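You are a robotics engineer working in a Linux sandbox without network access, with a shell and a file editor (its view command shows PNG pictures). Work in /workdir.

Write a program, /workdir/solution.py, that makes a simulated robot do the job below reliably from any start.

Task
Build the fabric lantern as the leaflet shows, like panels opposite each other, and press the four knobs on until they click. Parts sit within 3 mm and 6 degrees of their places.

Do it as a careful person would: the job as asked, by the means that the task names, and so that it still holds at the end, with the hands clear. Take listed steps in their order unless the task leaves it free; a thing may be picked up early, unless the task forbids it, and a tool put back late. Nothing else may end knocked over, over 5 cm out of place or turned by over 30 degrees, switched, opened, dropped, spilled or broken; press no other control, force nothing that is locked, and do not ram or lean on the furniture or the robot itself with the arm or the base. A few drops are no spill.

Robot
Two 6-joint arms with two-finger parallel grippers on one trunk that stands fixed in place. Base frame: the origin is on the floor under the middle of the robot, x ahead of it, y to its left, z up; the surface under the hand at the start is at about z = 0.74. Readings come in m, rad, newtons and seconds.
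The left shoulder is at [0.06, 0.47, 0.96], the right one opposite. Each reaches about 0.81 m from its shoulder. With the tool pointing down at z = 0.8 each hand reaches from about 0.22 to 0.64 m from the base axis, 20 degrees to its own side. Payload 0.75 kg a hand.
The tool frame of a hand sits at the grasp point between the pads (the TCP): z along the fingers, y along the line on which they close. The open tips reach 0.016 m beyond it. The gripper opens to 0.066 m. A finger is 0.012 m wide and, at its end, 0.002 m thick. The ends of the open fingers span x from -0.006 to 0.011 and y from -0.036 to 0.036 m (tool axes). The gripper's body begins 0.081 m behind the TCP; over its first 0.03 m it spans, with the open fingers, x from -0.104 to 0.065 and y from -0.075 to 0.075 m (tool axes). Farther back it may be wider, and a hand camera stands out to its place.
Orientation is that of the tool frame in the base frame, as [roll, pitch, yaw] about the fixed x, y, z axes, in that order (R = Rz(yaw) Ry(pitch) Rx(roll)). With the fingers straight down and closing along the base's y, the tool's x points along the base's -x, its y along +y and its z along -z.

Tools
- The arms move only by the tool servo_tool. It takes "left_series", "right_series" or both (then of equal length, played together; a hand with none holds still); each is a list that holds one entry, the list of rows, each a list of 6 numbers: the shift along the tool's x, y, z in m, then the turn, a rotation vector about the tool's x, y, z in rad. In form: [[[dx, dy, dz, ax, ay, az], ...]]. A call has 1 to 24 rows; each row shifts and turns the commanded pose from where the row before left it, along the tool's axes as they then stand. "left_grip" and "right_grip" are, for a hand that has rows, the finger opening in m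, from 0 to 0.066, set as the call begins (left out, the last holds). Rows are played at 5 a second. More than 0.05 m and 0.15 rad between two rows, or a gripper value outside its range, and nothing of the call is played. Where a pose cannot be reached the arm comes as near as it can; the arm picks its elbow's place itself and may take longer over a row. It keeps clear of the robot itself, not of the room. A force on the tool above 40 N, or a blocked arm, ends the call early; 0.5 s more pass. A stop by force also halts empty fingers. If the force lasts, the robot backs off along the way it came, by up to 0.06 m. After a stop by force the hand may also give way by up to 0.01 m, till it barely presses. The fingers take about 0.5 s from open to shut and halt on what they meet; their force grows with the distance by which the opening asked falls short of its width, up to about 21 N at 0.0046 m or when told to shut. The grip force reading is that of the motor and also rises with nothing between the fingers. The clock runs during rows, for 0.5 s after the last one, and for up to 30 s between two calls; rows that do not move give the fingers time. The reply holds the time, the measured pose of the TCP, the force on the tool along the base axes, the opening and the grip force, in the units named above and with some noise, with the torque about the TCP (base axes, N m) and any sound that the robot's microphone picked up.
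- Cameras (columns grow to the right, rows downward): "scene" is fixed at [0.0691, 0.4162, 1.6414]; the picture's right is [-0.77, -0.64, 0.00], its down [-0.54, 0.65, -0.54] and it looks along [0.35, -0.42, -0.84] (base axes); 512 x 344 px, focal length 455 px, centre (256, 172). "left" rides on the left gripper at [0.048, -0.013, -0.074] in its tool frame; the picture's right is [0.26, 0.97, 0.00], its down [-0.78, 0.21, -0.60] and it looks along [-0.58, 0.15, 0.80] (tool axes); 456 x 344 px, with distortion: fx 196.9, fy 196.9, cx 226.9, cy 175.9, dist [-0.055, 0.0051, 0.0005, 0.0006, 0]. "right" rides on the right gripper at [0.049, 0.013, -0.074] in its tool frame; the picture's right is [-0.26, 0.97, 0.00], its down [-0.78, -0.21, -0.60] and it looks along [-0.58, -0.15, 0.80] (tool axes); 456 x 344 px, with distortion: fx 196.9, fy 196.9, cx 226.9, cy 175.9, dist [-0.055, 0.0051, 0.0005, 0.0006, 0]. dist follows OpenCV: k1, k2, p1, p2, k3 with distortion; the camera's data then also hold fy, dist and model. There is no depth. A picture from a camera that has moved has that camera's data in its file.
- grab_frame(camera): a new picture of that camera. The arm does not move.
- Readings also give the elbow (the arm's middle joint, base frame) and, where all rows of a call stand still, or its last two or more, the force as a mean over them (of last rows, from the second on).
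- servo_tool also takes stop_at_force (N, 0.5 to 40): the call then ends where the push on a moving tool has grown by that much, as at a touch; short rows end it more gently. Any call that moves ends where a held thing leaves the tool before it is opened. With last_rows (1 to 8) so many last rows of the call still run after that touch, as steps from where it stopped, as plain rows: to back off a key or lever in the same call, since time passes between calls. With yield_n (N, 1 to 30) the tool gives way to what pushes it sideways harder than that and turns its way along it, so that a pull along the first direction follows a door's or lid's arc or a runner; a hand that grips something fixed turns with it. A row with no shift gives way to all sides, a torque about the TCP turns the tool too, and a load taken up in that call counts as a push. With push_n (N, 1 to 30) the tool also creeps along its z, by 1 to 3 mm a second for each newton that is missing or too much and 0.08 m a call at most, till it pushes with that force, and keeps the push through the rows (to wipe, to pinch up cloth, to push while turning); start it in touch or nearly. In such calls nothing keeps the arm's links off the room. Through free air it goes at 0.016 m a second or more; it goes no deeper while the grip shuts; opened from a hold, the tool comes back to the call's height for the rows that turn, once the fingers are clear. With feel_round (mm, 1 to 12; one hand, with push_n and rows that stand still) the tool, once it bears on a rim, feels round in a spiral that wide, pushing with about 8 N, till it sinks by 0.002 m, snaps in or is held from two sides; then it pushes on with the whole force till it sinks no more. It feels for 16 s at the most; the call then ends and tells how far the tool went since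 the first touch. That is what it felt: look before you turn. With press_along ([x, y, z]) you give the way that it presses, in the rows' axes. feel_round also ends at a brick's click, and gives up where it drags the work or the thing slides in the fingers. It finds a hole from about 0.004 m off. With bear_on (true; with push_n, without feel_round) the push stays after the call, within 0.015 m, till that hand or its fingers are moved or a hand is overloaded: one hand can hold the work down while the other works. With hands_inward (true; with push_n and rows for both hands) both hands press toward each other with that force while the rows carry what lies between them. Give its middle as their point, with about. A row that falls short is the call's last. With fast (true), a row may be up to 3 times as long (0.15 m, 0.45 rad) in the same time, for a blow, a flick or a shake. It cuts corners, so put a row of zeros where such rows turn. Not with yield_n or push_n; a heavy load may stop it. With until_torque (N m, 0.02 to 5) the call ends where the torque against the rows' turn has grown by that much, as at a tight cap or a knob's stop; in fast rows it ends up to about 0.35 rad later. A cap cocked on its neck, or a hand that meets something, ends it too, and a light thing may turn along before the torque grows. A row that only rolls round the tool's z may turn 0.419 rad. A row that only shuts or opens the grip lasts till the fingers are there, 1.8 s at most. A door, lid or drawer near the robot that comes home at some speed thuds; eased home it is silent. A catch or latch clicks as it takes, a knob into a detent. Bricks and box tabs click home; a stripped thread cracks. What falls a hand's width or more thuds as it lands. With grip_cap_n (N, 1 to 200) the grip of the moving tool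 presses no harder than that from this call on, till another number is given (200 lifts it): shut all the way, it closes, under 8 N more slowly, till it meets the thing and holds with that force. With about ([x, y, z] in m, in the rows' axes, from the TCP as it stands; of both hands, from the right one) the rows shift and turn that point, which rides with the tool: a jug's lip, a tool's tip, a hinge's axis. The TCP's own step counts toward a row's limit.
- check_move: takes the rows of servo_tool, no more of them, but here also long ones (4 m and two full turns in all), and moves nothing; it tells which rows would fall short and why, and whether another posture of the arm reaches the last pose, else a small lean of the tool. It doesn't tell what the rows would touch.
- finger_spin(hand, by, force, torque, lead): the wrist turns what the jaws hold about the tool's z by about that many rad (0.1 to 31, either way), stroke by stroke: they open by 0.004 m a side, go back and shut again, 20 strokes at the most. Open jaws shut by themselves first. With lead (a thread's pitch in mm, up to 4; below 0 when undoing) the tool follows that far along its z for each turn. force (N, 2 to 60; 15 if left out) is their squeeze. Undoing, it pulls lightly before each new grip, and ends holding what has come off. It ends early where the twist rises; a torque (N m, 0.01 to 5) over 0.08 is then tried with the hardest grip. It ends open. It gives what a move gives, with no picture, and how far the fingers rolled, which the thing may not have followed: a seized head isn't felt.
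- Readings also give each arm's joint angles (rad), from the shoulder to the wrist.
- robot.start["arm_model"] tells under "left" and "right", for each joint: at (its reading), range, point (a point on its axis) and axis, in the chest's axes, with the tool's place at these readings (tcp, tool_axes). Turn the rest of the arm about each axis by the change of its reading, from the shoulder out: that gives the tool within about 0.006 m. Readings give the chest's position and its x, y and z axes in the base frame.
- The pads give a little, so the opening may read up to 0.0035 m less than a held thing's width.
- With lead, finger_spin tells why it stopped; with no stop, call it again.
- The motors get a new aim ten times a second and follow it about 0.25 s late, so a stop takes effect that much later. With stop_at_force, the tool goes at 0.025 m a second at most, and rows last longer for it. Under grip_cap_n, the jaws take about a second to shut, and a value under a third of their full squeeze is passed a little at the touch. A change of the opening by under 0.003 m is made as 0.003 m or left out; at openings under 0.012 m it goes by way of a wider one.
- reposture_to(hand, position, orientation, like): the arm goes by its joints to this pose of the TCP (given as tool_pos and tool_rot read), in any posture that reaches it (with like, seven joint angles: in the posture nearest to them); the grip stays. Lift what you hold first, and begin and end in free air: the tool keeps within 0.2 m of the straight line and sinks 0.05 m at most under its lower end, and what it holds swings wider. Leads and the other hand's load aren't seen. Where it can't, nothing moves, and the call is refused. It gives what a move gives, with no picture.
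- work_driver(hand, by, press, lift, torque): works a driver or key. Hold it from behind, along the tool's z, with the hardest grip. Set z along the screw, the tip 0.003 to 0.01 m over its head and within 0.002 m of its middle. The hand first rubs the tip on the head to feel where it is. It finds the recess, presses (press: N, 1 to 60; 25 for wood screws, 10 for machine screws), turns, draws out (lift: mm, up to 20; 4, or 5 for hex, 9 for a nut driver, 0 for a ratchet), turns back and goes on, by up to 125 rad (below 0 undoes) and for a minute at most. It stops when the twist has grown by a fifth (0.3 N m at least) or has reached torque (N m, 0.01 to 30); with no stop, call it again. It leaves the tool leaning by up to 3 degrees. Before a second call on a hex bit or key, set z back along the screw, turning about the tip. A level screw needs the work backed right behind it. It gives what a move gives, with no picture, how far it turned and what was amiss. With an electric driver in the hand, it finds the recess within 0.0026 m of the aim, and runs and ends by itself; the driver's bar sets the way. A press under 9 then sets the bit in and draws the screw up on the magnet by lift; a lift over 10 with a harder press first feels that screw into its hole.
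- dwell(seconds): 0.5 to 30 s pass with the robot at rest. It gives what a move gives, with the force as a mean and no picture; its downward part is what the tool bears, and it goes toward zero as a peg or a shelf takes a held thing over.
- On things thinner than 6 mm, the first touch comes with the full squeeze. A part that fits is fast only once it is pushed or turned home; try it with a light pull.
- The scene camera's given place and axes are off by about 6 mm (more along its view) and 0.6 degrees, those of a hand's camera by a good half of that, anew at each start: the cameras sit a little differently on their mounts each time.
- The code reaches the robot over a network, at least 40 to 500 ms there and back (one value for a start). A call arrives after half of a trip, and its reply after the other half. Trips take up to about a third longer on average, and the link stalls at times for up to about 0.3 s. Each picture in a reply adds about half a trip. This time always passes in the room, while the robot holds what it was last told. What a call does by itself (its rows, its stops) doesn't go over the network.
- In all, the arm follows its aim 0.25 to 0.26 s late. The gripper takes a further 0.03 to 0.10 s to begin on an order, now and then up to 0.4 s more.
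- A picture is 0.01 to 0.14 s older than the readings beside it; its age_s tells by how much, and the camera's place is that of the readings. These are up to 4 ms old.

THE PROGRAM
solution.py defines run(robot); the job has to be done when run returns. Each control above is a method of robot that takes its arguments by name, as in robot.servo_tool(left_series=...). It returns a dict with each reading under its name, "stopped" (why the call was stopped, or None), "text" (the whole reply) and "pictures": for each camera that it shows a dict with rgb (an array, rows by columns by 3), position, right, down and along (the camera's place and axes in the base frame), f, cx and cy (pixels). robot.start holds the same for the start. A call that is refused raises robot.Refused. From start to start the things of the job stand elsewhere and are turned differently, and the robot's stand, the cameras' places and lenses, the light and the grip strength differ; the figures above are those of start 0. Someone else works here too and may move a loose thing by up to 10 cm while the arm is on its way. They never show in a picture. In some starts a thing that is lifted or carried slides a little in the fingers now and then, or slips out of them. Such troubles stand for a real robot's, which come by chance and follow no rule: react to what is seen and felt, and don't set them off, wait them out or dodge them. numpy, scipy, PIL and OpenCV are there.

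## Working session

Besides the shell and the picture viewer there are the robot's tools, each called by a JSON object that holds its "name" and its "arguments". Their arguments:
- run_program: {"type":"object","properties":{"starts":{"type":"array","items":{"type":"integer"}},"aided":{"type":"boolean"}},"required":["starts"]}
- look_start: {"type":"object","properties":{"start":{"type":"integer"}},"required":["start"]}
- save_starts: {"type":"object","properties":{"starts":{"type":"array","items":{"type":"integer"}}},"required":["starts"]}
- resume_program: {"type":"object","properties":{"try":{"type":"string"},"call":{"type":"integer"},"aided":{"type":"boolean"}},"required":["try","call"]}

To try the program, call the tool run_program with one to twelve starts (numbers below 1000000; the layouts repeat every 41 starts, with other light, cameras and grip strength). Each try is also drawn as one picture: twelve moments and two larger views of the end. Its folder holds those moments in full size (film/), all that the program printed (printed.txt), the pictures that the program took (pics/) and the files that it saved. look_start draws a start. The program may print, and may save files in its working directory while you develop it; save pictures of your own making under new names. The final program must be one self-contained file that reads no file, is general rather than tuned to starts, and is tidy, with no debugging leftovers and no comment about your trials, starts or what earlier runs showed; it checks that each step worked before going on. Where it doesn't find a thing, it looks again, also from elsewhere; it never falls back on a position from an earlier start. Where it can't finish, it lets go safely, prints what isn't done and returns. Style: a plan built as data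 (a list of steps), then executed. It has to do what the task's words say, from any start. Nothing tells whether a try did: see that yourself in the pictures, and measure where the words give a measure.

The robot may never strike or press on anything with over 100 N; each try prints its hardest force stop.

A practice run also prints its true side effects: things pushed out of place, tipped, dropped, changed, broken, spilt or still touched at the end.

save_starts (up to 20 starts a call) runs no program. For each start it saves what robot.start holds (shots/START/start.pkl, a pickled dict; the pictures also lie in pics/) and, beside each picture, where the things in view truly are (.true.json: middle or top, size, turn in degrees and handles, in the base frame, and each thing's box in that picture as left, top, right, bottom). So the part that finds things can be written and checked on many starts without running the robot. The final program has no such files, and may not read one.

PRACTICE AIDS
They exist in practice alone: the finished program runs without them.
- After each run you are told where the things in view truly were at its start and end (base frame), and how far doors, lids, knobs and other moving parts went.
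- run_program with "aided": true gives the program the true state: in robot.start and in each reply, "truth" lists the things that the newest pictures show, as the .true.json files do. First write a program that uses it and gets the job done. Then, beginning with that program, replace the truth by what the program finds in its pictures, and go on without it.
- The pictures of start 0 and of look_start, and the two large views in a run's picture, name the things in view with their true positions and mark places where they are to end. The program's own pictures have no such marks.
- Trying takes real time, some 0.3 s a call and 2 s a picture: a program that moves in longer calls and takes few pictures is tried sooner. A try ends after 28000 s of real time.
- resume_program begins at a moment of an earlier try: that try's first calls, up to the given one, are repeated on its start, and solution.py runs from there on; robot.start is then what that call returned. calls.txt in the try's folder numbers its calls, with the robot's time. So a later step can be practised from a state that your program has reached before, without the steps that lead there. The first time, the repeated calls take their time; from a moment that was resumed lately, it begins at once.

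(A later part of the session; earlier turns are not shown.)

```bash
cd /workdir && cat src/a_geometry.py src/b_shapes.py src/c_picture.py
```

```text
"""Builds the fabric lantern with two soft arms and their hand cameras.

Every picture is matched against solid models of the parts. One Kalman filter holds the poses of the
parts together with the errors of the arms and cameras, so looking at the work also calibrates the robot.
The job itself is the list PLAN at the end of this file. Shapes are given in mm, all else in m and rad.
"""
import contextlib
import functools
import itertools
from collections import namedtuple

import cv2
import numpy as np
from numpy.linalg import norm
from scipy.optimize import linear_sum_assignment
from scipy.sparse.csgraph import dijkstra
from scipy.spatial import ConvexHull
from scipy.spatial.distance import cdist
from scipy.spatial.transform import Rotation

MM = 0.001
TABLE, SIDE_WALL = 0.74, 0.655
QUARTER = np.pi / 2
DOWN = np.array([0, 0, -1.0])
RANDOM = np.random.default_rng(0)


class Trouble(Exception):
    """An action did not work out; the step may be tried again."""


# ---------------------------------------------------------------------------------------------- geometry

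def pose(shift=(0, 0, 0), turn=(0, 0, 0)):
    """A 4 x 4 pose from a shift and a rotation vector."""
    T = np.eye(4)
    T[:3, :3] = cv2.Rodrigues(np.array(turn, float))[0]
    T[:3, 3] = shift
    return T


def turn_x(angle):
    return pose(turn=(angle, 0, 0))


def turn_y(angle):
    return pose(turn=(0, angle, 0))


def turn_z(angle):
    return pose(turn=(0, 0, angle))


def up(height):
    return pose((0, 0, height))


def nudge(twist):
    return pose(twist[:3], twist[3:])


def twist_of(T):
    """The inverse of nudge."""
    if np.trace(T) > 3.9999:
        turn = np.array([T[2, 1] - T[1, 2], T[0, 2] - T[2, 0], T[1, 0] - T[0, 1]]) / 2
    else:
        turn = cv2.Rodrigues(T[:3, :3])[0].ravel()
    return np.concatenate([T[:3, 3], turn])


def inv(T):
    U = np.eye(4)
    U[:3, :3] = T[:3, :3].T
    U[:3, 3] = -T[:3, 3] @ T[:3, :3]
    return U


def apply(T, points):
    return np.asarray(points) @ T[:3, :3].T + T[:3, 3]


def adjoint(T):
    """Carries a twist from the frame T into the frame that T is given in."""
    x, y, z = T[:3, 3]
    A = np.zeros((6, 6))
    A[:3, :3] = A[3:, 3:] = T[:3, :3]
    A[:3, 3:] = np.array([[0, -z, y], [z, 0, -x], [-y, x, 0]]) @ T[:3, :3]
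    return A


def unit(v):
    return v / np.maximum(norm(v, axis=-1, keepdims=True), 1e-12)


def between(A, B, share):
    return A @ nudge(share * twist_of(inv(A) @ B))


def heading(T):
    return np.arctan2(T[1, 0] - T[0, 1], T[0, 0] + T[1, 1])


def bearing(T):
    """The direction in which the z axis leans."""
    return np.arctan2(T[1, 2], T[0, 2])


def tilt(T):
    return np.arccos(np.clip(T[2, 2], -1, 1))


def is_lying(T):
    return abs(T[2, 2]) < 0.8


def on_table(x, y, yaw=0.0):
    return pose((x, y, TABLE), (0, 0, yaw))


# -------------------------------------------------------------------------------------------- kinematics

UPPER_ARM, FOREARM, HAND, ELBOW_BEND = 0.30586, 0.3, 0.1998, 0.19598
JOINT_LOW = np.array([-1.2, -1.2, 0.6, -1.9, 0.2, -2.95])
JOINT_HIGH = np.array([1.7, 1.18, 2.6, 1.9, 2.13, 2.95])
TOOL_DOWN = turn_y(np.pi)


def shoulder(side):
    """side is +1 for the left arm and -1 for the right."""
    return np.array([0.06, 0.47 * side, 0.96])


def arm_frames(side, q, stretch=(0, 0)):
    """The poses of the forearm (at the elbow) and of the tool."""
    upper = pose(shoulder(side), (0, 0, -side * q[0])) @ turn_y(q[1] + ELBOW_BEND)
    fore = upper @ pose((0, 0, UPPER_ARM + stretch[0]), (0, q[2] - ELBOW_BEND, 0))
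    wrist = fore @ pose((0, 0, FOREARM + stretch[1]), (0, 0, -side * q[3])) @ turn_y(q[4])
    return fore, wrist @ pose((0, 0, HAND), (0, 0, -side * q[5]))


def forward(side, q):
    return arm_frames(side, q)[1]


def inverse(side, T, stretch=(0, 0)):
    """The joint angles for a tool pose; the elbow is straight where the pose is too far away."""
    upper, fore = UPPER_ARM + stretch[0], FOREARM + stretch[1]
    wrist = T[:3, 3] - HAND * T[:3, 2] - shoulder(side)
    span = np.clip(norm(wrist), 0.05, upper + fore - 1e-6)
    swing = np.arctan2(wrist[1], wrist[0])
    lean = np.arccos(unit(wrist)[2]) - np.arccos((upper**2 + span**2 - fore**2) / (2 * upper * span))
    bend = np.arccos((span**2 - upper**2 - fore**2) / (2 * upper * fore))
    M = turn_y(-lean - bend) @ turn_z(-swing) @ T
    return np.array([-side * swing, lean - ELBOW_BEND, bend + ELBOW_BEND, -side * np.arctan2(M[1, 2], M[0, 2]),
                     tilt(M), -side * np.arctan2(M[2, 1], -M[2, 0])])


def within_limits(q):
    return np.all(q > JOINT_LOW) and np.all(q < JOINT_HIGH)


def derivative(function, x):
    """The twists, in its own frame, by which the pose function(x) moves with each entry of x."""
    back = inv(function(x))
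    return np.array([twist_of(back @ function(x + step)) for step in 1e-6 * np.eye(len(x))]).T * 1e6


def gravity_load(side, q):
    """Roughly the torque of the arm's own weight on each joint."""
    pitch = q[1] + q[2]
    hand = 0.7 * (np.sin(pitch) * np.cos(q[4]) + np.cos(pitch) * np.sin(q[4]) * np.cos(q[3]))
    elbow = 3.3 * np.sin(pitch) + hand
    roll = -0.7 * np.sin(pitch) * np.sin(q[4]) * np.sin(q[3])
    wrist = 0.7 * (np.cos(pitch) * np.sin(q[4]) + np.sin(pitch) * np.cos(q[4]) * np.cos(q[3]))
    return np.array([0, 6.0 * np.sin(q[1] + ELBOW_BEND) + elbow, elbow, roll, wrist, 0])


# ------------------------------------------------------------------------------------------------ shapes

GREEN, BLACK, WALNUT, PALE, RED, BRASS, WHITE, CREAM, LIGHT, CREASE = range(10)
TENON, SOCKET, BASE_TOP, POST_LENGTH, PIN, PLATE, HANDLE = 16, 50, 24, 140, 19, 8, 50


def box(x, y, low, high, at=(0, 0), bevel=0):
    """The corners of a box with half widths x and y."""
    corners = np.array(list(itertools.product((-1, 1), repeat=3)))
    half = np.array([x, y, (high - low) / 2])
    cuts = bevel * (1 - np.eye(3)) if bevel else [0]
    return np.vstack([corners * (half - cut) for cut in cuts]) + [*at, (high + low) / 2]


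def lathe(*profile, at=(0, 0), sides=16):
    """The corners of an upright round body with the given (radius, height) profile."""
    angles = (np.arange(sides) + 0.5) * 2 * np.pi / sides
    grow = 1 / np.sinc(1 / sides) ** 2
    return np.array([[at[0] + grow * r * np.cos(a), at[1] + grow * r * np.sin(a), z]
                     for r, z in profile for a in angles])


class Solid:
    """A convex body with convex holes. A rough one hides things, but its outline is not measured."""

    def __init__(self, material, *corners, holes=(), rough=False):
        self.material, self.rough = material, rough
        self.holes = [Solid(material, hole) for hole in holes]
        self.corners = np.vstack(corners) * MM
        self.middle = (self.corners.min(0) + self.corners.max(0)) / 2
        self.half, self.radius = np.ptp(self.corners, axis=0) / 2, norm(self.corners - self.middle, axis=1).max()
        hull = ConvexHull(self.corners)
        self.planes, face = np.unique(hull.equations.round(7), axis=0, return_inverse=True)
        face = face.ravel()
        self.edges = np.array([[*np.delete(hull.simplices[i], k), face[i], face[j]]
                               for (i, k), j in np.ndenumerate(hull.neighbors) if face[i] < face[j]])

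    def heights(self, points):
        """How far points lie outside of each face."""
        return points @ self.planes[:, :3].T + self.planes[:, 3]

    def crossing(self, eye, rays):
        """The nearness (1 / depth) at which rays enter and leave, and the face they enter by."""
        height = self.heights(eye) + 1e-12
        near = rays @ (self.planes[:, :3].T / -height)
        entering = np.where(height > 0, near, np.inf)
        return entering.min(1), np.where(height < 0, near, 0).max(1).clip(0), entering.argmin(1)

    def hit(self, eye, rays):
        """The nearness of the surface along rays (0 for a miss) and its normal (0 inside a hole)."""
        near, far, face = self.crossing(eye, rays)
        normal = self.planes[face, :3]
        for hole in self.holes:
            enter, leave, _ = hole.crossing(eye, rays)
            inside = (enter * 1.0001 >= near) & (near > leave)
            near[inside], normal[inside] = leave[inside], 0
        return np.where((near > far * 1.0001) & (near < np.inf), near, 0), normal

    def edges_from(self, eye):
        """The ends of the edges that may show from the eye: outline, sharp creases and rims of holes."""
        front = self.heights(eye) > 0
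        a, b = self.edges[:, 2:].T
        show = (front[a] != front[b]) | (front[a] & self.sharp())
        return np.vstack([self.corners[self.edges[show, :2]]] +
                         [hole.corners[hole.edges[hole.sharp(), :2]] for hole in self.holes])

    def sharp(self):
        return (self.planes[self.edges[:, 2], :3] * self.planes[self.edges[:, 3], :3]).sum(1) < 0.3

    def wire(self, step):
        """Points along all edges."""
        return np.vstack([np.linspace(a, b, int(norm(b - a) / step) + 2) for a, b in self.corners[self.edges[:, :2]]])


class Kind:
    """A rigid shape that looks the same in `folds` turns about its z axis (0: in any turn)."""

    def __init__(self, name, folds, *solids, step=6 * MM):
        self.name, self.folds, self.solids = name, folds, solids
        wire = np.vstack([solid.wire(step) for solid in solids])
        self.points = wire[np.unique((wire / step * 2).round(), axis=0, return_index=True)[1]]
        self.middle = (wire.min(0) + wire.max(0)) / 2
        self.radius = norm(wire - self.middle, axis=1).max()


Body = namedtuple("Body", "kind pose")


def gap(one, other, enough):
    """Roughly the free distance between two bodies, up to what is enough."""
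    if norm(apply(one.pose, one.kind.middle) - apply(other.pose, other.kind.middle)) > (
            one.kind.radius + other.kind.radius + max(enough, 0)):
        return enough
    for a, b in ((one, other), (other, one)):
        points = apply(inv(b.pose) @ a.pose, a.kind.points)
        for solid in b.kind.solids:
            near = points[(abs(points - solid.middle) < solid.half + enough).all(1)]
            enough = solid.heights(near).max(1).min(initial=enough)
    return enough


CORNERS = [(-SOCKET, -SOCKET), (SOCKET, -SOCKET), (SOCKET, SOCKET), (-SOCKET, SOCKET)]
BASE = Kind("base", 4, Solid(WALNUT, box(68, 68, 0, BASE_TOP), holes=[
    lathe((23, 18), (23, BASE_TOP), sides=24), *(box(6.4, 6.4, 7, BASE_TOP, at) for at in CORNERS)]))
CUP = Kind("cup", 0, Solid(BRASS, lathe((20, 0), (22, 2), (22, 20), sides=24),
                           holes=[lathe((18.7, 3), (18.7, 20), sides=24)]))
CANDLE = Kind("candle", 0, Solid(WHITE, lathe((16, 0), (17.9, 2), (17.9, 38.5), sides=24)),
              Solid(BRASS, lathe((2, 38.5), (5, 46), (1, 59), sides=6), rough=True))
KNOB = Kind("knob", 0, Solid(RED, lathe((10, 0), (10.8, 2), (10.8, 14), (6, 17), (1, 18)),
                             holes=[lathe((4.5, 0), (4.5, 12), sides=8)]))
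POST = Kind("post", 1,
            Solid(PALE, box(9, 9, 0, POST_LENGTH),
                  holes=[box(2.25, 3, 0, POST_LENGTH, (6.75, 0)), box(3, 2.25, 0, POST_LENGTH, (0, 6.75))]),
            Solid(PALE, box(6, 6, 1.2 - TENON, 0), box(4.8, 4.8, -TENON, 0)),
            Solid(PALE, lathe((4, POST_LENGTH), (4, POST_LENGTH + 15.5), (2.6, POST_LENGTH + PIN), sides=12)))
RED_PANEL, CREAM_PANEL = PANELS = tuple(
    Kind(name, 2, Solid(WALNUT, box(45, 2.5, 0, 139, bevel=0.8), holes=[box(37, 2.5, 8, 131)]),
         Solid(fabric, box(37, 0.5, 8, 131)))
    for name, fabric in (("red panel", RED), ("cream panel", CREAM)))
TOP = Kind("top frame", 2,
           Solid(WALNUT, box(68, 68, 0, PLATE), holes=[
               box(37, 37, 0, PLATE), *(lathe((4.7, 0), (4.7, PLATE), at=at, sides=12) for at in CORNERS)]),
           Solid(PALE, lathe((4.9, -36), (4.9, 36), at=(HANDLE, 0), sides=12)[:, ::-1]),
           *(Solid(PALE, lathe((9, PLATE), (6, 46), at=(50 * end, 0), sides=8),
                   box(6, 5, 45, 56, (42 * end, 0)), rough=True) for end in (-1, 1)))
POST_RACK = Kind("post rack", 2, Solid(PALE, box(105, 30, 0, 24)))
PANEL_RACK = Kind("panel rack", 2, Solid(PALE, box(100, 55, 0, 24)))
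STAND_FRONT = 190
STAND = Kind("robot's stand", 1, Solid(BLACK, box(STAND_FRONT, 620, 40, 112), rough=True), step=0.05)
LANTERN = Kind("lantern", 4, Solid(WALNUT, box(70, 70, 0, 196), rough=True), step=0.02)
WORK_SPACE = Kind("work space", 4, Solid(GREEN, box(120, 120, 0, 220), rough=True), step=0.05)
FOREARM_SHAPE = Kind("forearm", 1, Solid(BLACK, box(38, 38, -30, 330), rough=True), step=0.025)
GRIPPER_BODY = Kind("gripper", 1, Solid(BLACK, box(33, 76, -112, -74), rough=True),
                    Solid(BLACK, box(18, 30, -120, -62, (52, 0)), rough=True),
                    Solid(BLACK, box(38, 28, -150, -81, (-68, 0)), rough=True),
                    Solid(BLACK, box(38, 42, -220, -100), rough=True), step=0.012)
FINGER_HULL = [(-3.5, 0, 17), (8.5, 0, 17), (-3.5, 3, 17), (8.5, 3.5, 17), (-21.5, 4, -35), (-21.5, 22, -35),
               (16, 18, -18), (28, 4, -42), (28, 30, -42), (-30, 4, -70), (-30, 32, -70), (28, 32, -70), (28, 8, -70)]
FINGER_EDGES = [(-2.2, 0, 16.4), (-20.47, 5.05, -35), (7.7, 0, 16.4), (7.6, 2.53, 16.4), (14.72, 16.99, -18)]
GRIP_POINT = pose((2.7 * MM, 0, 14 * MM))


def finger_shapes(corners, opening, rough):
    finger = np.array(corners) + [0, opening / MM / 2, 0]
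    return Kind("fingers", 1, *(Solid(BLACK, finger * [1, sign, 1], rough=rough) for sign in (1, -1)))


@functools.lru_cache(maxsize=None)
def finger_hull(opening_mm):
    return finger_shapes(FINGER_HULL, max(opening_mm, 0) * MM, True)


# ---------------------------------------------------------------------------------------------- pictures

# Colours relative to the table, as logarithms of red / green, green / blue and brightness:
# the material, the means, the spreads, and the correlations of the pairs 0-1, 0-2 and 1-2.
COLOURS = [
    (GREEN, (0.001, 0.013, -0.19), (0.020, 0.022, 0.19), (0.24, -0.12, -0.47)),
    (GREEN, (0.002, -0.010, 0.05), (0.011, 0.016, 0.10), (-0.31, 0.21, -0.53)),
    (BLACK, (0.114, -0.037, -1.40), (0.030, 0.039, 0.22), (-0.14, -0.20, -0.24)),
    (WALNUT, (0.315, 0.082, -0.94), (0.058, 0.064, 0.29), (0.49, -0.27, -0.70)),
    (WALNUT, (0.305, 0.021, -0.57), (0.049, 0.056, 0.20), (0.91, -0.56, -0.62)),
    (PALE, (0.330, 0.298, -0.57), (0.032, 0.053, 0.24), (0.40, -0.47, -0.57)),
    (PALE, (0.348, 0.226, -0.26), (0.022, 0.030, 0.21), (0.37, -0.55, -0.12)),
    (RED, (0.925, -0.007, -0.68), (0.184, 0.069, 0.35), (0.30, -0.37, -0.86)),
    (RED, (1.449, 0.019, -1.50), (0.366, 0.101, 0.33), (-0.62, -0.74, 0.24)),
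    (BRASS, (0.360, 0.763, -0.39), (0.050, 0.100, 0.28), (0.89, -0.80, -0.73)),
    (BRASS, (0.435, 1.164, -1.05), (0.155, 0.384, 0.37), (0.89, -0.78, -0.75)),
    (WHITE, (0.124, 0.011, 0.13), (0.017, 0.049, 0.31), (-0.46, 0.46, -0.92)),
    (CREAM, (0.251, 0.152, -0.58), (0.050, 0.049, 0.24), (0.74, -0.63, -0.67)),
]
LENS = np.array([-0.055, 0.0051, 0.0005, 0.0006, 0])
STEPS = np.arange(-9, 9.1, 0.5)


def blur(image, sigma):
    return cv2.GaussianBlur(image, (0, 0), sigma)


def sample(image, pixels, how=cv2.INTER_LINEAR):
    """The image's values at an array of pixels, shaped (n, 2) or (m, n, 2)."""
    grid = np.float32(pixels.reshape(len(pixels), -1, 2))
    values = cv2.remap(image, grid, None, how, borderMode=cv2.BORDER_REPLICATE)
    return values.reshape(pixels.shape[:-1] + image.shape[2:])


class Picture:
    """A picture with its lens and, in cues, a map for each material of how much a pixel looks like it.

    LIGHT is the brightness, which falls into a hole. A CREASE may be darker on either side, so its map is blank.
    """

    def __init__(self, data, table_colour):
        self.rgb = blur(np.float32(data["rgb"]), 0.7)
        self.size = np.array(self.rgb.shape[1::-1])
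        self.focal, self.centre = data["f"], np.array([data["cx"], data["cy"]]) - 0.5
        self.lens = np.array(data.get("dist", LENS), float)
        colour = blur(self.rgb, 0.5) + 6
        red, green, blue = cv2.split(colour)
        greenish = (green > 1.05 * red) & (green > 1.06 * blue) & (green > 70)
        self.table_colour = np.median(colour[greenish], 0) if greenish.mean() > 0.04 else table_colour
        red, green, blue = cv2.split(np.log(colour / np.float32(self.table_colour)))
        self.features = np.dstack([red - green, green - blue, (red + green + blue) / 3])
        odds = np.zeros((LIGHT, *red.shape), np.float32)
        for material, mean, spread, (ab, ac, bc) in COLOURS:
            root = np.linalg.cholesky(np.array([[1, ab, ac], [ab, 1, bc], [ac, bc, 1]]) * np.outer(spread, spread))
            off = cv2.transform(self.features - np.float32(mean), np.linalg.inv(root))
            odds[material] += (1 + cv2.transform(off * off, np.ones((1, 3))) / 7) ** -5 / np.prod(np.diag(root))
        self.cues = np.concatenate([odds / (odds.sum(0) + 1e-9), self.features[None, ..., 2], 0 * odds[:1]])

    def project(self, points):
        depth = np.maximum(points[..., 2], 1e-3)
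        x, y = (points[..., 0] / depth).clip(-3, 3), (points[..., 1] / depth).clip(-3, 3)
        k1, k2, p1, p2 = self.lens[:4]
        r = np.minimum(x * x + y * y, 4)
        gain = 1 + r * (k1 + k2 * r) + 2 * (p1 * y + p2 * x)
        return np.stack([x * gain + p2 * r, y * gain + p1 * r], -1) * self.focal + self.centre

    def rays(self, pixels):
        rays = np.ones((len(pixels), 3))
        rays[:, :2] = (pixels - self.centre) / self.focal
        for _ in range(5):
            rays[:, :2] += (pixels - self.project(rays)) * 1.08 / self.focal
        return rays

    def shows(self, pixels, border=3):
        return np.all((pixels > border) & (pixels < self.size - 1 - border), -1)

    def cue(self, materials, pixels):
        """The value of each pixel in the map of its own material."""
        pixels = pixels.clip(0, self.size - 1)
        pixels[..., 1] += self.size[1] * materials
        return sample(self.cues.reshape(-1, self.size[0]), pixels)

    def edges_across(self, pixels, normals, materials):
        """For each of the STEPS along each normal: the exact offset of an edge there, how sure it is
        that there is one, and by how much the likeness to the material falls across it."""
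        steps = np.arange(STEPS[0] - 2, STEPS[-1] + 2.1, 0.5)
        line = pixels[:, None] + steps[:, None] * normals[:, None]
        along = normals[:, None, ::-1] * [1, -1]
        left, middle, right = (sample(self.rgb, line + k * along, cv2.INTER_CUBIC) for k in (-1.2, 0, 1.2))
        colour = (left + middle + right) / 3
        slope = norm(colour[:, 4:-2] - colour[:, 2:-4], axis=2)
        before, here, after = slope[:, :-2], slope[:, 1:-1], slope[:, 2:]
        contrast = (here**2 - 0.5 * ((left - right)[:, 4:-4] ** 2).sum(2)).clip(0)
        cue = self.cue(materials[:, None], line)
        green = sample(self.cues[GREEN], line) * (materials[:, None] < LIGHT)
        fall, greening = cue[:, :-8] - cue[:, 8:], green[:, 8:] - green[:, :-8]
        sure = contrast / (contrast + 30) * (0.65 + fall + greening).clip(0, 1) * ((here >= before) & (here > after))
        bend = np.minimum(before - 2 * here + after, -1e-6)
        return (STEPS + 0.25 * ((before - after) / bend).clip(-1, 1), sure,
                np.maximum(fall, greening * (cue.max(1)[:, None] > 0.3)))
```

```bash
cd /workdir && cat src/d_frames.py src/e_finding.py
```

```text
# ------------------------------------------------------------------------------------- model of the scene

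def spread(across, height, lean, yaw):
    """Standard deviations of a pose from lengths in mm and angles in rad."""
    return np.array([across * MM, across * MM, height * MM, lean, lean, yaw])


class Frame:
    """A pose relative to a parent frame, with its share of the filter's state."""

    def __init__(self, world, parent, local, deviation):
        self.world, self.parent, self.local = world, parent, local
        self.slot = world.allot(self, deviation)

    @property
    def pose(self):
        return self.parent.pose @ self.local if self.parent else self.local

    def own_motion(self):
        return np.eye(6)

    def motion(self):
        """The frame's twist in the robot's base frame for each entry of the state."""
        J = self.parent.motion() if self.parent else np.zeros((6, len(self.world.covariance)))
        J[:, self.slot] = adjoint(self.pose) @ self.own_motion()
        return J

    def correct(self, change):
        self.local = self.local @ nudge(change)

    def rides_on(self, frame):
        return self is frame or (self.parent is not None and self.parent.rides_on(frame))

    def loosen(self, deviation, about=None):
        """Admits that the frame may have moved; the deviations hold in the world pose `about`."""
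        A = np.diag(deviation) if about is None else adjoint(inv(self.pose) @ about) * deviation
        self.world.covariance[self.slot, self.slot] += A @ A.T

    def attach(self, parent, deviation, local=None, about=None):
        """Makes the frame ride on a new parent, where it is now or at the given local pose."""
        if local is None:
            local = inv(parent.pose) @ self.pose if parent else self.pose
        self.parent, self.local = parent, local
        self.world.fade(self, 0)
        self.loosen(deviation, about)


class Thing(Frame):
    def __init__(self, world, kind, parent, local, deviation):
        super().__init__(world, parent, local, deviation)
        self.kind, self.seen, self.sightings, self.misses = kind, -1, 0, 0
        self.clues, self.identified = np.zeros(4), kind not in (POST, *PANELS)
        self.seat, self.fallen, self.likeliest, self.posture_votes = None, False, None, []

    def tumble(self, T):
        """Admits that the thing may lie in any way; the likeliest is as in the pose T."""
        self.fallen, self.likeliest, self.posture_votes = True, T, []
        self.clues, self.identified = np.zeros(4), self.kind is not POST

    @property
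    def posture_unknown(self):
        return self.fallen and len(self.posture_votes) < 3

    @property
    def doubtful(self):
        return self.sightings < 2 or self.misses >= 1 or self.posture_unknown or not self.identified

    @property
    def middle(self):
        return apply(self.pose, self.kind.middle)

    @property
    def body(self):
        return Body(self.kind, self.pose)

    @property
    def holder(self):
        return next((arm for arm in self.world.arms if arm.hand is self.parent), None)

    def rename_sides(self, turn):
        """Turns the frame within the thing, which stays where it is, and so does what rides on it."""
        A, P = adjoint(inv(turn)), self.world.covariance
        self.local = self.local @ turn
        P[self.slot] = A @ P[self.slot]
        P[:, self.slot] = P[:, self.slot] @ A.T
        for rider in self.world.things:
            if rider.parent is self:
                rider.local = inv(turn) @ rider.local

    def play(self, shift, turn):
        """Deviations for a move within the support, and the pose in which they hold."""
        if self.holder:
            return np.array([shift * MM, 0.05 * shift * MM, shift * MM, 0.2 * turn, 2 * turn, 0.2 * turn]), self.parent.pose @ GRIP_POINT
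        if self.parent:
            return spread(shift, shift, turn, turn * (self.kind.folds > 0)), self.pose @ pose(self.kind.middle)
        return spread(shift, 0, 0, turn * (self.kind.folds > 0 or is_lying(self.pose))), pose(self.middle)


Outline = namedtuple("Outline", "points directions materials weights share")
Match = namedtuple("Match", "pose information quality colour count share surprise")


def cast(bodies, rays):
    """What rays from the origin meet first: its nearness, body, material, normal and roughness."""
    count = len(rays)
    near, owner, material = np.zeros(count), np.full(count, -1), np.full(count, GREEN)
    normal, rough = np.zeros((count, 3)), np.zeros(count, bool)
    directions = unit(rays)
    for number, (kind, T) in enumerate(bodies):
        eye = inv(T)[:3, 3]
        for solid in kind.solids:
            middle = apply(T, solid.middle)
            tangent = middle @ middle - solid.radius**2
            some = np.flatnonzero(directions @ middle > (np.sqrt(tangent) if tangent > 0 else -1))
            if len(some):
                nearness, normals = solid.hit(eye, rays[some] @ T[:3, :3])
                first = nearness > near[some]
                some = some[first]
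                near[some], normal[some] = nearness[first], normals[first] @ T[:3, :3].T
                owner[some], material[some], rough[some] = number, solid.material, solid.rough
    return near, owner, material, normal, rough


def in_view(picture, camera, bodies, points):
    """The pixels of points for a camera pose, and whether each of them shows."""
    back = inv(camera)
    points = apply(back, points)
    pixels = picture.project(points)
    shows = picture.shows(pixels, 8) & (points[:, 2] > 0.02)
    shows[shows] = cast([Body(kind, back @ T) for kind, T in bodies], points[shows])[0] < 1.001
    return pixels, shows


def best_draw(score, slopes, start, widest, finest):
    """The draw from a standard normal distribution with the best score(draws, width), in ever narrower rounds.

    The slopes tell how far a draw moves the points of an outline; widths are such moves in pixels.
    """
    best, width = start[None], min(norm(slopes) / np.sqrt(len(slopes)) * 2, widest)
    for number in itertools.count():
        narrow = np.linalg.inv((4 if number else 0.5) * np.eye(6) + slopes.T @ slopes * 2 / len(slopes) / width**2)
        steps = RANDOM.normal(size=(250 if number else 600, 6)) @ np.linalg.cholesky(narrow).T
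        draws = np.vstack([np.zeros(6), best, RANDOM.choice(best, len(steps)) + steps])
        width /= 2
        best = draws[np.argsort(-score(draws, width))[:10]]
        if width < finest:
            return best[0]


def edge_score(sure, slopes, start, draws, width):
    """The log odds of draws, from how sure an edge is at each of the STEPS across each point of an outline."""
    kernel = np.exp(-0.5 * ((STEPS[:, None] - STEPS) / max(width, 0.6)) ** 2)
    table = np.pad((sure**3 @ kernel**3) ** (1 / 3), ((0, 0), (1, 1)))
    steps = (2 * ((draws - start) @ slopes.T - STEPS[0]) + 1.5).clip(0, len(STEPS) + 1).astype(int)
    return 2 * table[np.arange(len(table)), steps].sum(1) - 0.5 * (draws**2).sum(1)


def best_jump(score, draw, slopes, weights, misses, sure):
    """Improves a draw by jumps that bring one point onto an edge and move the others as little as can be."""
    ways = slopes @ np.linalg.inv(np.eye(6) + slopes.T * weights @ slopes)
    point, step = np.nonzero(sure > 0.5)
    ways, start = (ways / ((ways * slopes).sum(1, keepdims=True) + 1e-9))[point], draw
    for _ in range(4):
        draws = np.vstack([draw, draw + ways * (misses[point, step] - slopes[point] @ (draw - start))[:, None]])
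        draw = draws[score(draws, 0.9).argmax()]
    return draw


class Matcher:
    """Fits one shape to a picture. All poses are in the camera's frame; others are the bodies around it."""

    def __init__(self, picture, kind, others, riders=()):
        self.picture, self.kind, self.others, self.riders = picture, kind, others, riders

    def bodies(self, X):
        return [Body(self.kind, X), *(Body(kind, X @ T) for kind, T in self.riders), *self.others]

    def place(self, X, points, directions):
        """The pixels of edge points and the normals of the edges there."""
        pixels = self.picture.project(apply(X, points))
        along = unit(self.picture.project(apply(X, points + 1e-5 * directions)) - pixels)
        return pixels, along[:, ::-1] * [1, -1]

    def outline(self, X):
        """Points on those edges that should show; their material lies against the normal.

        The points of one edge share their errors, so they weigh the less the more they are.
        """
        eye = inv(X)[:3, 3]
        ends = np.vstack([solid.edges_from(eye) for solid in self.kind.solids if not solid.rough])
        sights = unit(ends - eye)
        length = norm(sights[:, 1] - sights[:, 0], axis=1) * self.picture.focal
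        counts = np.where(length > 0.7, np.maximum(length / 3, 1), 0).astype(int)
        if not counts.any():
            return None
        shares = np.concatenate([(np.arange(n) + 0.5) / n for n in counts if n])
        starts, spans = np.repeat(ends[:, 0], counts, 0), np.repeat(ends[:, 1] - ends[:, 0], counts, 0)
        points, directions = starts + shares[:, None] * spans, unit(spans)
        unhidden = cast([Body(self.kind, X)], apply(X, points))[0] < 1.002
        pixels, normals = self.place(X, points, directions)
        keep = unhidden & self.picture.shows(pixels) & (apply(X, points)[:, 2] > 0.02)
        if keep.sum() < 6:
            return None
        edge = np.repeat(range(len(counts)), counts)
        points, directions, pixels, normals, edge = (each[keep] for each in (points, directions, pixels, normals, edge))
        probes = np.vstack([pixels + k * normals for k in (-2, -0.5, 0.5, 2)])
        near, owner, material, facing, rough = (
            a.reshape(4, len(points), *a.shape[1:]) for a in cast(self.bodies(X), self.picture.rays(probes)))
        depth = apply(X, points)[:, 2]
        clear = ~((owner > 0) & (near * (depth - 0.008) > 1)).any(0)
        even = (material[0] == material[1]) & (material[2] == material[3]) & ~rough.any(0)
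        border, lit = material[1] != material[2], facing.any(2)
        rim = ~border & (lit[1] != lit[2])
        bends = norm(np.diff(facing, axis=0), axis=2)
        crease = (bends[1] > 0.9) & (bends[0] + bends[2] < 0.9)
        flip = np.where(rim, lit[2], owner[1] != 0)
        materials = np.select([border & flip, border, rim], [material[2], material[1], LIGHT], CREASE)
        directions[flip] *= -1
        keep = clear & even & (border | crease) & (owner[1:3] == 0).any(0)
        if keep.sum() < 6:
            return None
        weights = np.where(border, 1, 0.5) / (1 + np.bincount(edge, keep)[edge] / 8)
        return Outline(points[keep], directions[keep], materials[keep], weights[keep], clear.sum() / unhidden.sum())

    def slopes(self, X, points, normals):
        """How far each point moves along its normal, in pixels, for each twist of the shape."""
        moved = np.array([apply(X @ nudge(step), points) for step in np.vstack([np.zeros(6), 1e-6 * np.eye(6)])])
        pixels = self.picture.project(moved)
        return ((pixels[1:] - pixels[0]) * normals).sum(2).T * 1e6

    def search_by_colour(self, X, outline, root):
        """The draw that lays the outline on its material; root turns draws into twists."""
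        some = RANDOM.permutation(len(outline.points))[:100]
        points, directions, materials, weights = (each[some] for each in outline[:4])
        _, normals = self.place(X, points, directions)

        def score(draws, width):
            twists = draws @ root.T
            moved = points + twists[:, None, :3] + np.cross(twists[:, None, 3:], points)
            pixels = self.picture.project(np.float32(apply(X, moved)))
            falls = [self.picture.cue(materials, pixels - k * normals) - self.picture.cue(materials, pixels + k * normals)
                     for k in (1.5, np.clip(width / 2, 3, 8))]
            return np.clip(falls, -0.2, 0.8).mean(0) @ weights / weights.sum() - 0.004 * (draws**2).sum(1)
        return best_draw(score, self.slopes(X, points, normals) @ root, np.zeros(6), np.inf, 1)

    def fit(self, X, covariance, searches=1):
        """The best match near the pose X, or None where too little of the shape can be seen."""
        outline = self.outline(X)
        if outline is None:
            return None
        root, draws = np.linalg.cholesky(covariance + 1e-12 * np.eye(6)), [np.zeros(6)]
        if ((self.slopes(X, outline.points, self.place(X, *outline[:2])[1]) @ root) ** 2).sum(1).mean() > 2.5**2:
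            draws = draws[:searches - 1] + [self.search_by_colour(X, outline, root) for _ in range(searches)]
        return max((self.refine(X, root, draw, outline) for draw in draws),
                   key=lambda match: 4 * outline.weights.sum() * match.quality - match.surprise)

    def refine(self, X, root, draw, outline):
        """The match that lays the outline on the edges near a draw."""
        drawn_at = X
        for first in (True, False):
            start, Y = draw, X @ nudge(root @ draw)
            if abs(self.place(Y, *outline[:2])[0] - self.place(drawn_at, *outline[:2])[0]).max() > 2:
                outline, drawn_at = self.outline(Y) or outline, Y
            pixels, normals = self.place(Y, *outline[:2])
            offsets, sure, fall = self.picture.edges_across(pixels, normals, outline.materials)
            slopes = self.slopes(Y, outline.points, normals)
            J, noise = slopes @ root, np.hypot(0.4, 0.3 * MM * self.picture.focal / apply(Y, outline.points)[:, 2])
            score = functools.partial(edge_score, sure * outline.weights[:, None], J, start)
            if first:
                draw = best_draw(score, J, start, 3, 0.5)
            draw = best_jump(score, draw, J, outline.weights / noise**2, offsets - (J @ (draw - start))[:, None], sure)
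            for scale in (2, 1.5, 1.2, 1.2):
                misses = (offsets - (J @ (draw - start))[:, None]) / noise[:, None]
                trust = sure / (1 + (misses / scale / 1.3) ** 2) ** 2
                best = np.arange(len(J)), trust.argmax(1)
                weight = outline.weights * trust[best] / noise**2
                draw = np.linalg.solve(np.eye(6) + J.T * weight @ J, J.T @ (weight * (offsets[best] + J @ start)))
        found = outline.weights * (2 * sure[best]).clip(0, 1) * (abs(misses[best]) < 2) / outline.weights.sum()
        self.last = outline, found
        colour = found[fall[best] > 0.15].sum() / (1.001 - np.average(outline.materials == CREASE, weights=outline.weights))
        return Match(X @ nudge(root @ draw), slopes.T * weight @ slopes, found.sum(), colour,
                     outline.weights.sum(), outline.share, draw @ draw)

    def likeness(self, X):
        """How well the colours agree: within the outline, around it, and within it if the shape were gone."""
        pixels = self.picture.project(apply(X, self.kind.points))
        pixels = RANDOM.uniform(*np.clip([pixels.min(0) - 6, pixels.max(0) + 6], 0, self.picture.size - 1), (600, 2))
        rays = self.picture.rays(pixels)
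        _, owner, material, _, rough = cast(self.bodies(X), rays)
        there, gone = self.picture.cue(material, pixels), self.picture.cue(cast(self.others, rays)[2], pixels)
        within = (owner == 0) & ~rough
        return [cue[part].sum() / max(part.sum(), 1) for cue, part in ((there, within), (there, owner < 0), (gone, within))]


# ---------------------------------------------------------------------------------------- finding things

KIT = {TOP: 1, BASE: 1, POST_RACK: 1, PANEL_RACK: 1, CUP: 1, CANDLE: 1, KNOB: 4}
RIDERS = {POST_RACK: [Body(POST, pose((x * MM, 0, 24 * MM))) for x in (-78, -26, 26, 78)],
          PANEL_RACK: [Body(kind, pose((x * MM, 0, 6 * MM), (0, 0, QUARTER)))
                       for kind, x in zip(2 * PANELS, (-72, -24, 24, 72))]}
AREA = np.array([[0.17, -0.66], [0.70, 0.56]])
GRID = np.array([[(x, y, TABLE) for y in np.arange(*AREA[:, 1], 0.025)] for x in np.arange(*AREA[:, 0], 0.025)])
CELLS = GRID.reshape(-1, 3)
BRINK = np.array([[(x, y, TABLE) for y in np.arange(-0.25, 0.15, 0.025)] for x in np.arange(0.2, 0.34, 0.004)])


def resting(kind, turn):
    """The pose in which a kind rests when turned so, with the middle of its body above the origin."""
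    centred = turn @ pose(-kind.solids[0].middle)
    return up(-apply(centred, kind.solids[0].corners)[:, 2].min()) @ centred


POSTURES = {kind: [resting(kind, turn_y(quarters * QUARTER)) for quarters in ways]
            for kind, ways in ((POST, [1]), (CANDLE, [0, 1]), (CUP, [0, 1, 2]), (KNOB, [0, 1, 2]))}


class Template:
    """A resting shape in rough: groups of points of one material each, and a ring of table around them."""

    def __init__(self, kind, rest):
        self.kind, self.rest = kind, rest
        steps = np.linspace(-1, 1, 40) * (kind.radius + 0.012)
        spots = np.array(list(itertools.product(steps, steps, [0]))) + apply(rest, kind.middle) * [1, 1, 0]
        near, _, material, _, rough = cast([Body(kind, up(-50) @ rest)], spots - [0, 0, 50])
        inner = spots[near > 0] + np.outer(50 - 50 / near[near > 0], [0, 0, 1])
        groups = [(m, inner[material[near > 0] == m]) for m in set(material[(near > 0) & (~rough | is_lying(rest))])]
        for rider in {rider for rider, _ in RIDERS.get(kind, ())}:
            groups.append((rider.solids[-1].material, [T[:3, 3] + [0, 0, z * MM] for z in range(70, 130, 5)
                                                       for other, T in RIDERS[kind] if other is rider]))
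        distance = cdist(spots[:, :2], inner[:, :2])
        ring = np.flatnonzero(abs(distance.min(1) - 0.006 - 0.04 * kind.radius) < 0.002 + 0.02 * kind.radius)
        ring = RANDOM.choice(ring, 24, replace=False)
        raised = spots[ring] + inner[distance[ring].argmin(1)] * [0, 0, 1]
        self.points = np.vstack([spots[ring], raised, *(RANDOM.choice(points, 24) for _, points in groups)])
        self.materials = np.repeat([GREEN, GREEN, *(m for m, _ in groups)], 24)

    @staticmethod
    def placed(points, places):
        """Points of the shape when it lies at places, each given as x, y and yaw."""
        turned = (points[..., 0] + 1j * points[..., 1]) * np.exp(1j * places[..., 2])
        return np.stack(np.broadcast_arrays(turned.real + places[..., 0], turned.imag + places[..., 1],
                                            points[..., 2] + TABLE), -1)

    def score(self, picture, camera, free, area, places):
        pixels = picture.project(np.float32(apply(inv(camera), self.placed(self.points, places[:, None]))))
        cue, bare = picture.cue(self.materials, pixels), sample(picture.cues[GREEN], pixels)
        cue = np.where(self.materials == GREEN, cue, 0.1 + 0.7 * cue + 0.2 * (1 - bare))
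        cue = np.where(picture.shows(pixels) & (sample(free, pixels) > 0), cue, 0.35).reshape(len(places), -1, 24)
        ring, groups = cue[:, :2].max(1).mean(1), cue[:, 2:].mean(2)
        inside = np.all((places[:, :2] > area[0]) & (places[:, :2] < area[1]), 1)
        return inside * ring**0.4 * groups.prod(1) ** (0.6 / groups.shape[1])

    def guesses(self, picture, camera, free, area, most):
        """Poses in the area at which the shape covers free pixels of its colour, the best first."""
        material = self.kind.solids[0].material
        near_table = cv2.dilate(np.uint8(picture.cues[GREEN] > 0.6), np.ones((21, 21)))
        pixels = np.argwhere((picture.cues[material] > 0.6) & free & near_table)[:, ::-1]
        if len(pixels) < 12:
            return
        rays = picture.rays(RANDOM.choice(pixels, 2000)) @ camera[:3, :3].T
        places = np.outer(RANDOM.uniform(-np.pi, np.pi, 2000), [0, 0, 1])
        anchors = self.placed(RANDOM.choice(self.points[self.materials == material], 2000), places) - camera[:3, 3]
        places[:, :2] = (rays * (anchors[:, 2:] / np.minimum(rays[:, 2:], -1e-3)) - anchors)[:, :2]
        scores = self.score(picture, camera, free, area, places)
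        for _ in range(most):
            if scores.max() < 0.4:
                return
            place = places[scores.argmax()]
            scores[norm((places - place)[:, :2], axis=1) < 0.025] = 0
            for width in (0.2, 0.15, 0.1, 0.06, 0.03):
                tries = place + width * RANDOM.normal(size=(100, 3)) * [self.kind.radius, self.kind.radius, 1]
                tries[0] = place
                results = self.score(picture, camera, free, area, tries)
                place = tries[results > results.max() - 0.01].mean(0)
            if results.max() > 0.52:
                yield on_table(*place) @ self.rest


def groove_clues(picture, camera, bodies, T):
    """For each side of a post: +1 where a dark groove shows, -1 where the side is plain, else 0."""
    strips = MM * np.array([[9.2, y, z] for z in range(15, 136, 8) for y in np.linspace(-6, 6, 9)])
    clues = np.zeros(4)
    for side in range(4):
        pixels, shows = in_view(picture, camera, bodies, apply(T @ turn_z(side * QUARTER), strips))
        pixels = pixels.reshape(-1, 9, 2)[shows.reshape(-1, 9).all(1)]
        if len(pixels) > 4:
            across = unit(pixels[-1, 4] - pixels[0, 4])[::-1] * [1, -1]
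            if abs((pixels[:, -1] - pixels[:, 0]) @ across).mean() > 5.5:
                light = sample(picture.cues[LIGHT], pixels).mean(0)
                clues[side] = np.sign(min(light[:3].max(), light[6:].max()) - light[3:6].min() - 0.13)
    return clues


def mark_clue(picture, bodies):
    """Up to +1 where the first body's flame or dark hole shows as it should, down to -1 where it does not."""
    kind, X = bodies[0]
    rings = lathe((1, 44), (1, 50)) if kind is CANDLE else lathe((2, -0.3), (7.5, -0.3))
    pixels, shows = in_view(picture, np.eye(4), [Body(Kind("", 0, kind.solids[0]), X), *bodies[1:]], apply(X, rings * MM))
    if kind is CANDLE:
        return np.mean(shows * (2 * sample(picture.cues[BRASS] + picture.cues[PALE], pixels) - 1))
    if kind is KNOB and shows.all() and cv2.contourArea(np.float32(pixels[16:])) > 50:
        hole, rim = sample(picture.rgb[..., 0], pixels).reshape(2, -1).mean(1)
        return np.clip((0.8 - hole / rim) / 0.2, -1, 1)
    return 0


def fabric_clue(picture, camera, bodies, T):
    """Up to +1 where a panel's fabric shows red, down to -1 where it shows cream."""
    spots = MM * np.array(list(itertools.product(range(-24, 25, 12), (-1, 1), range(30, 115, 14))))
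    pixels, shows = in_view(picture, camera, bodies, apply(T, spots))
    if shows.sum() < 10 or cv2.contourArea(cv2.convexHull(np.float32(pixels[shows]))) < 150:
        return 0
    return (sample(picture.cues[RED], pixels[shows]) - sample(picture.cues[CREAM], pixels[shows])).mean()
```

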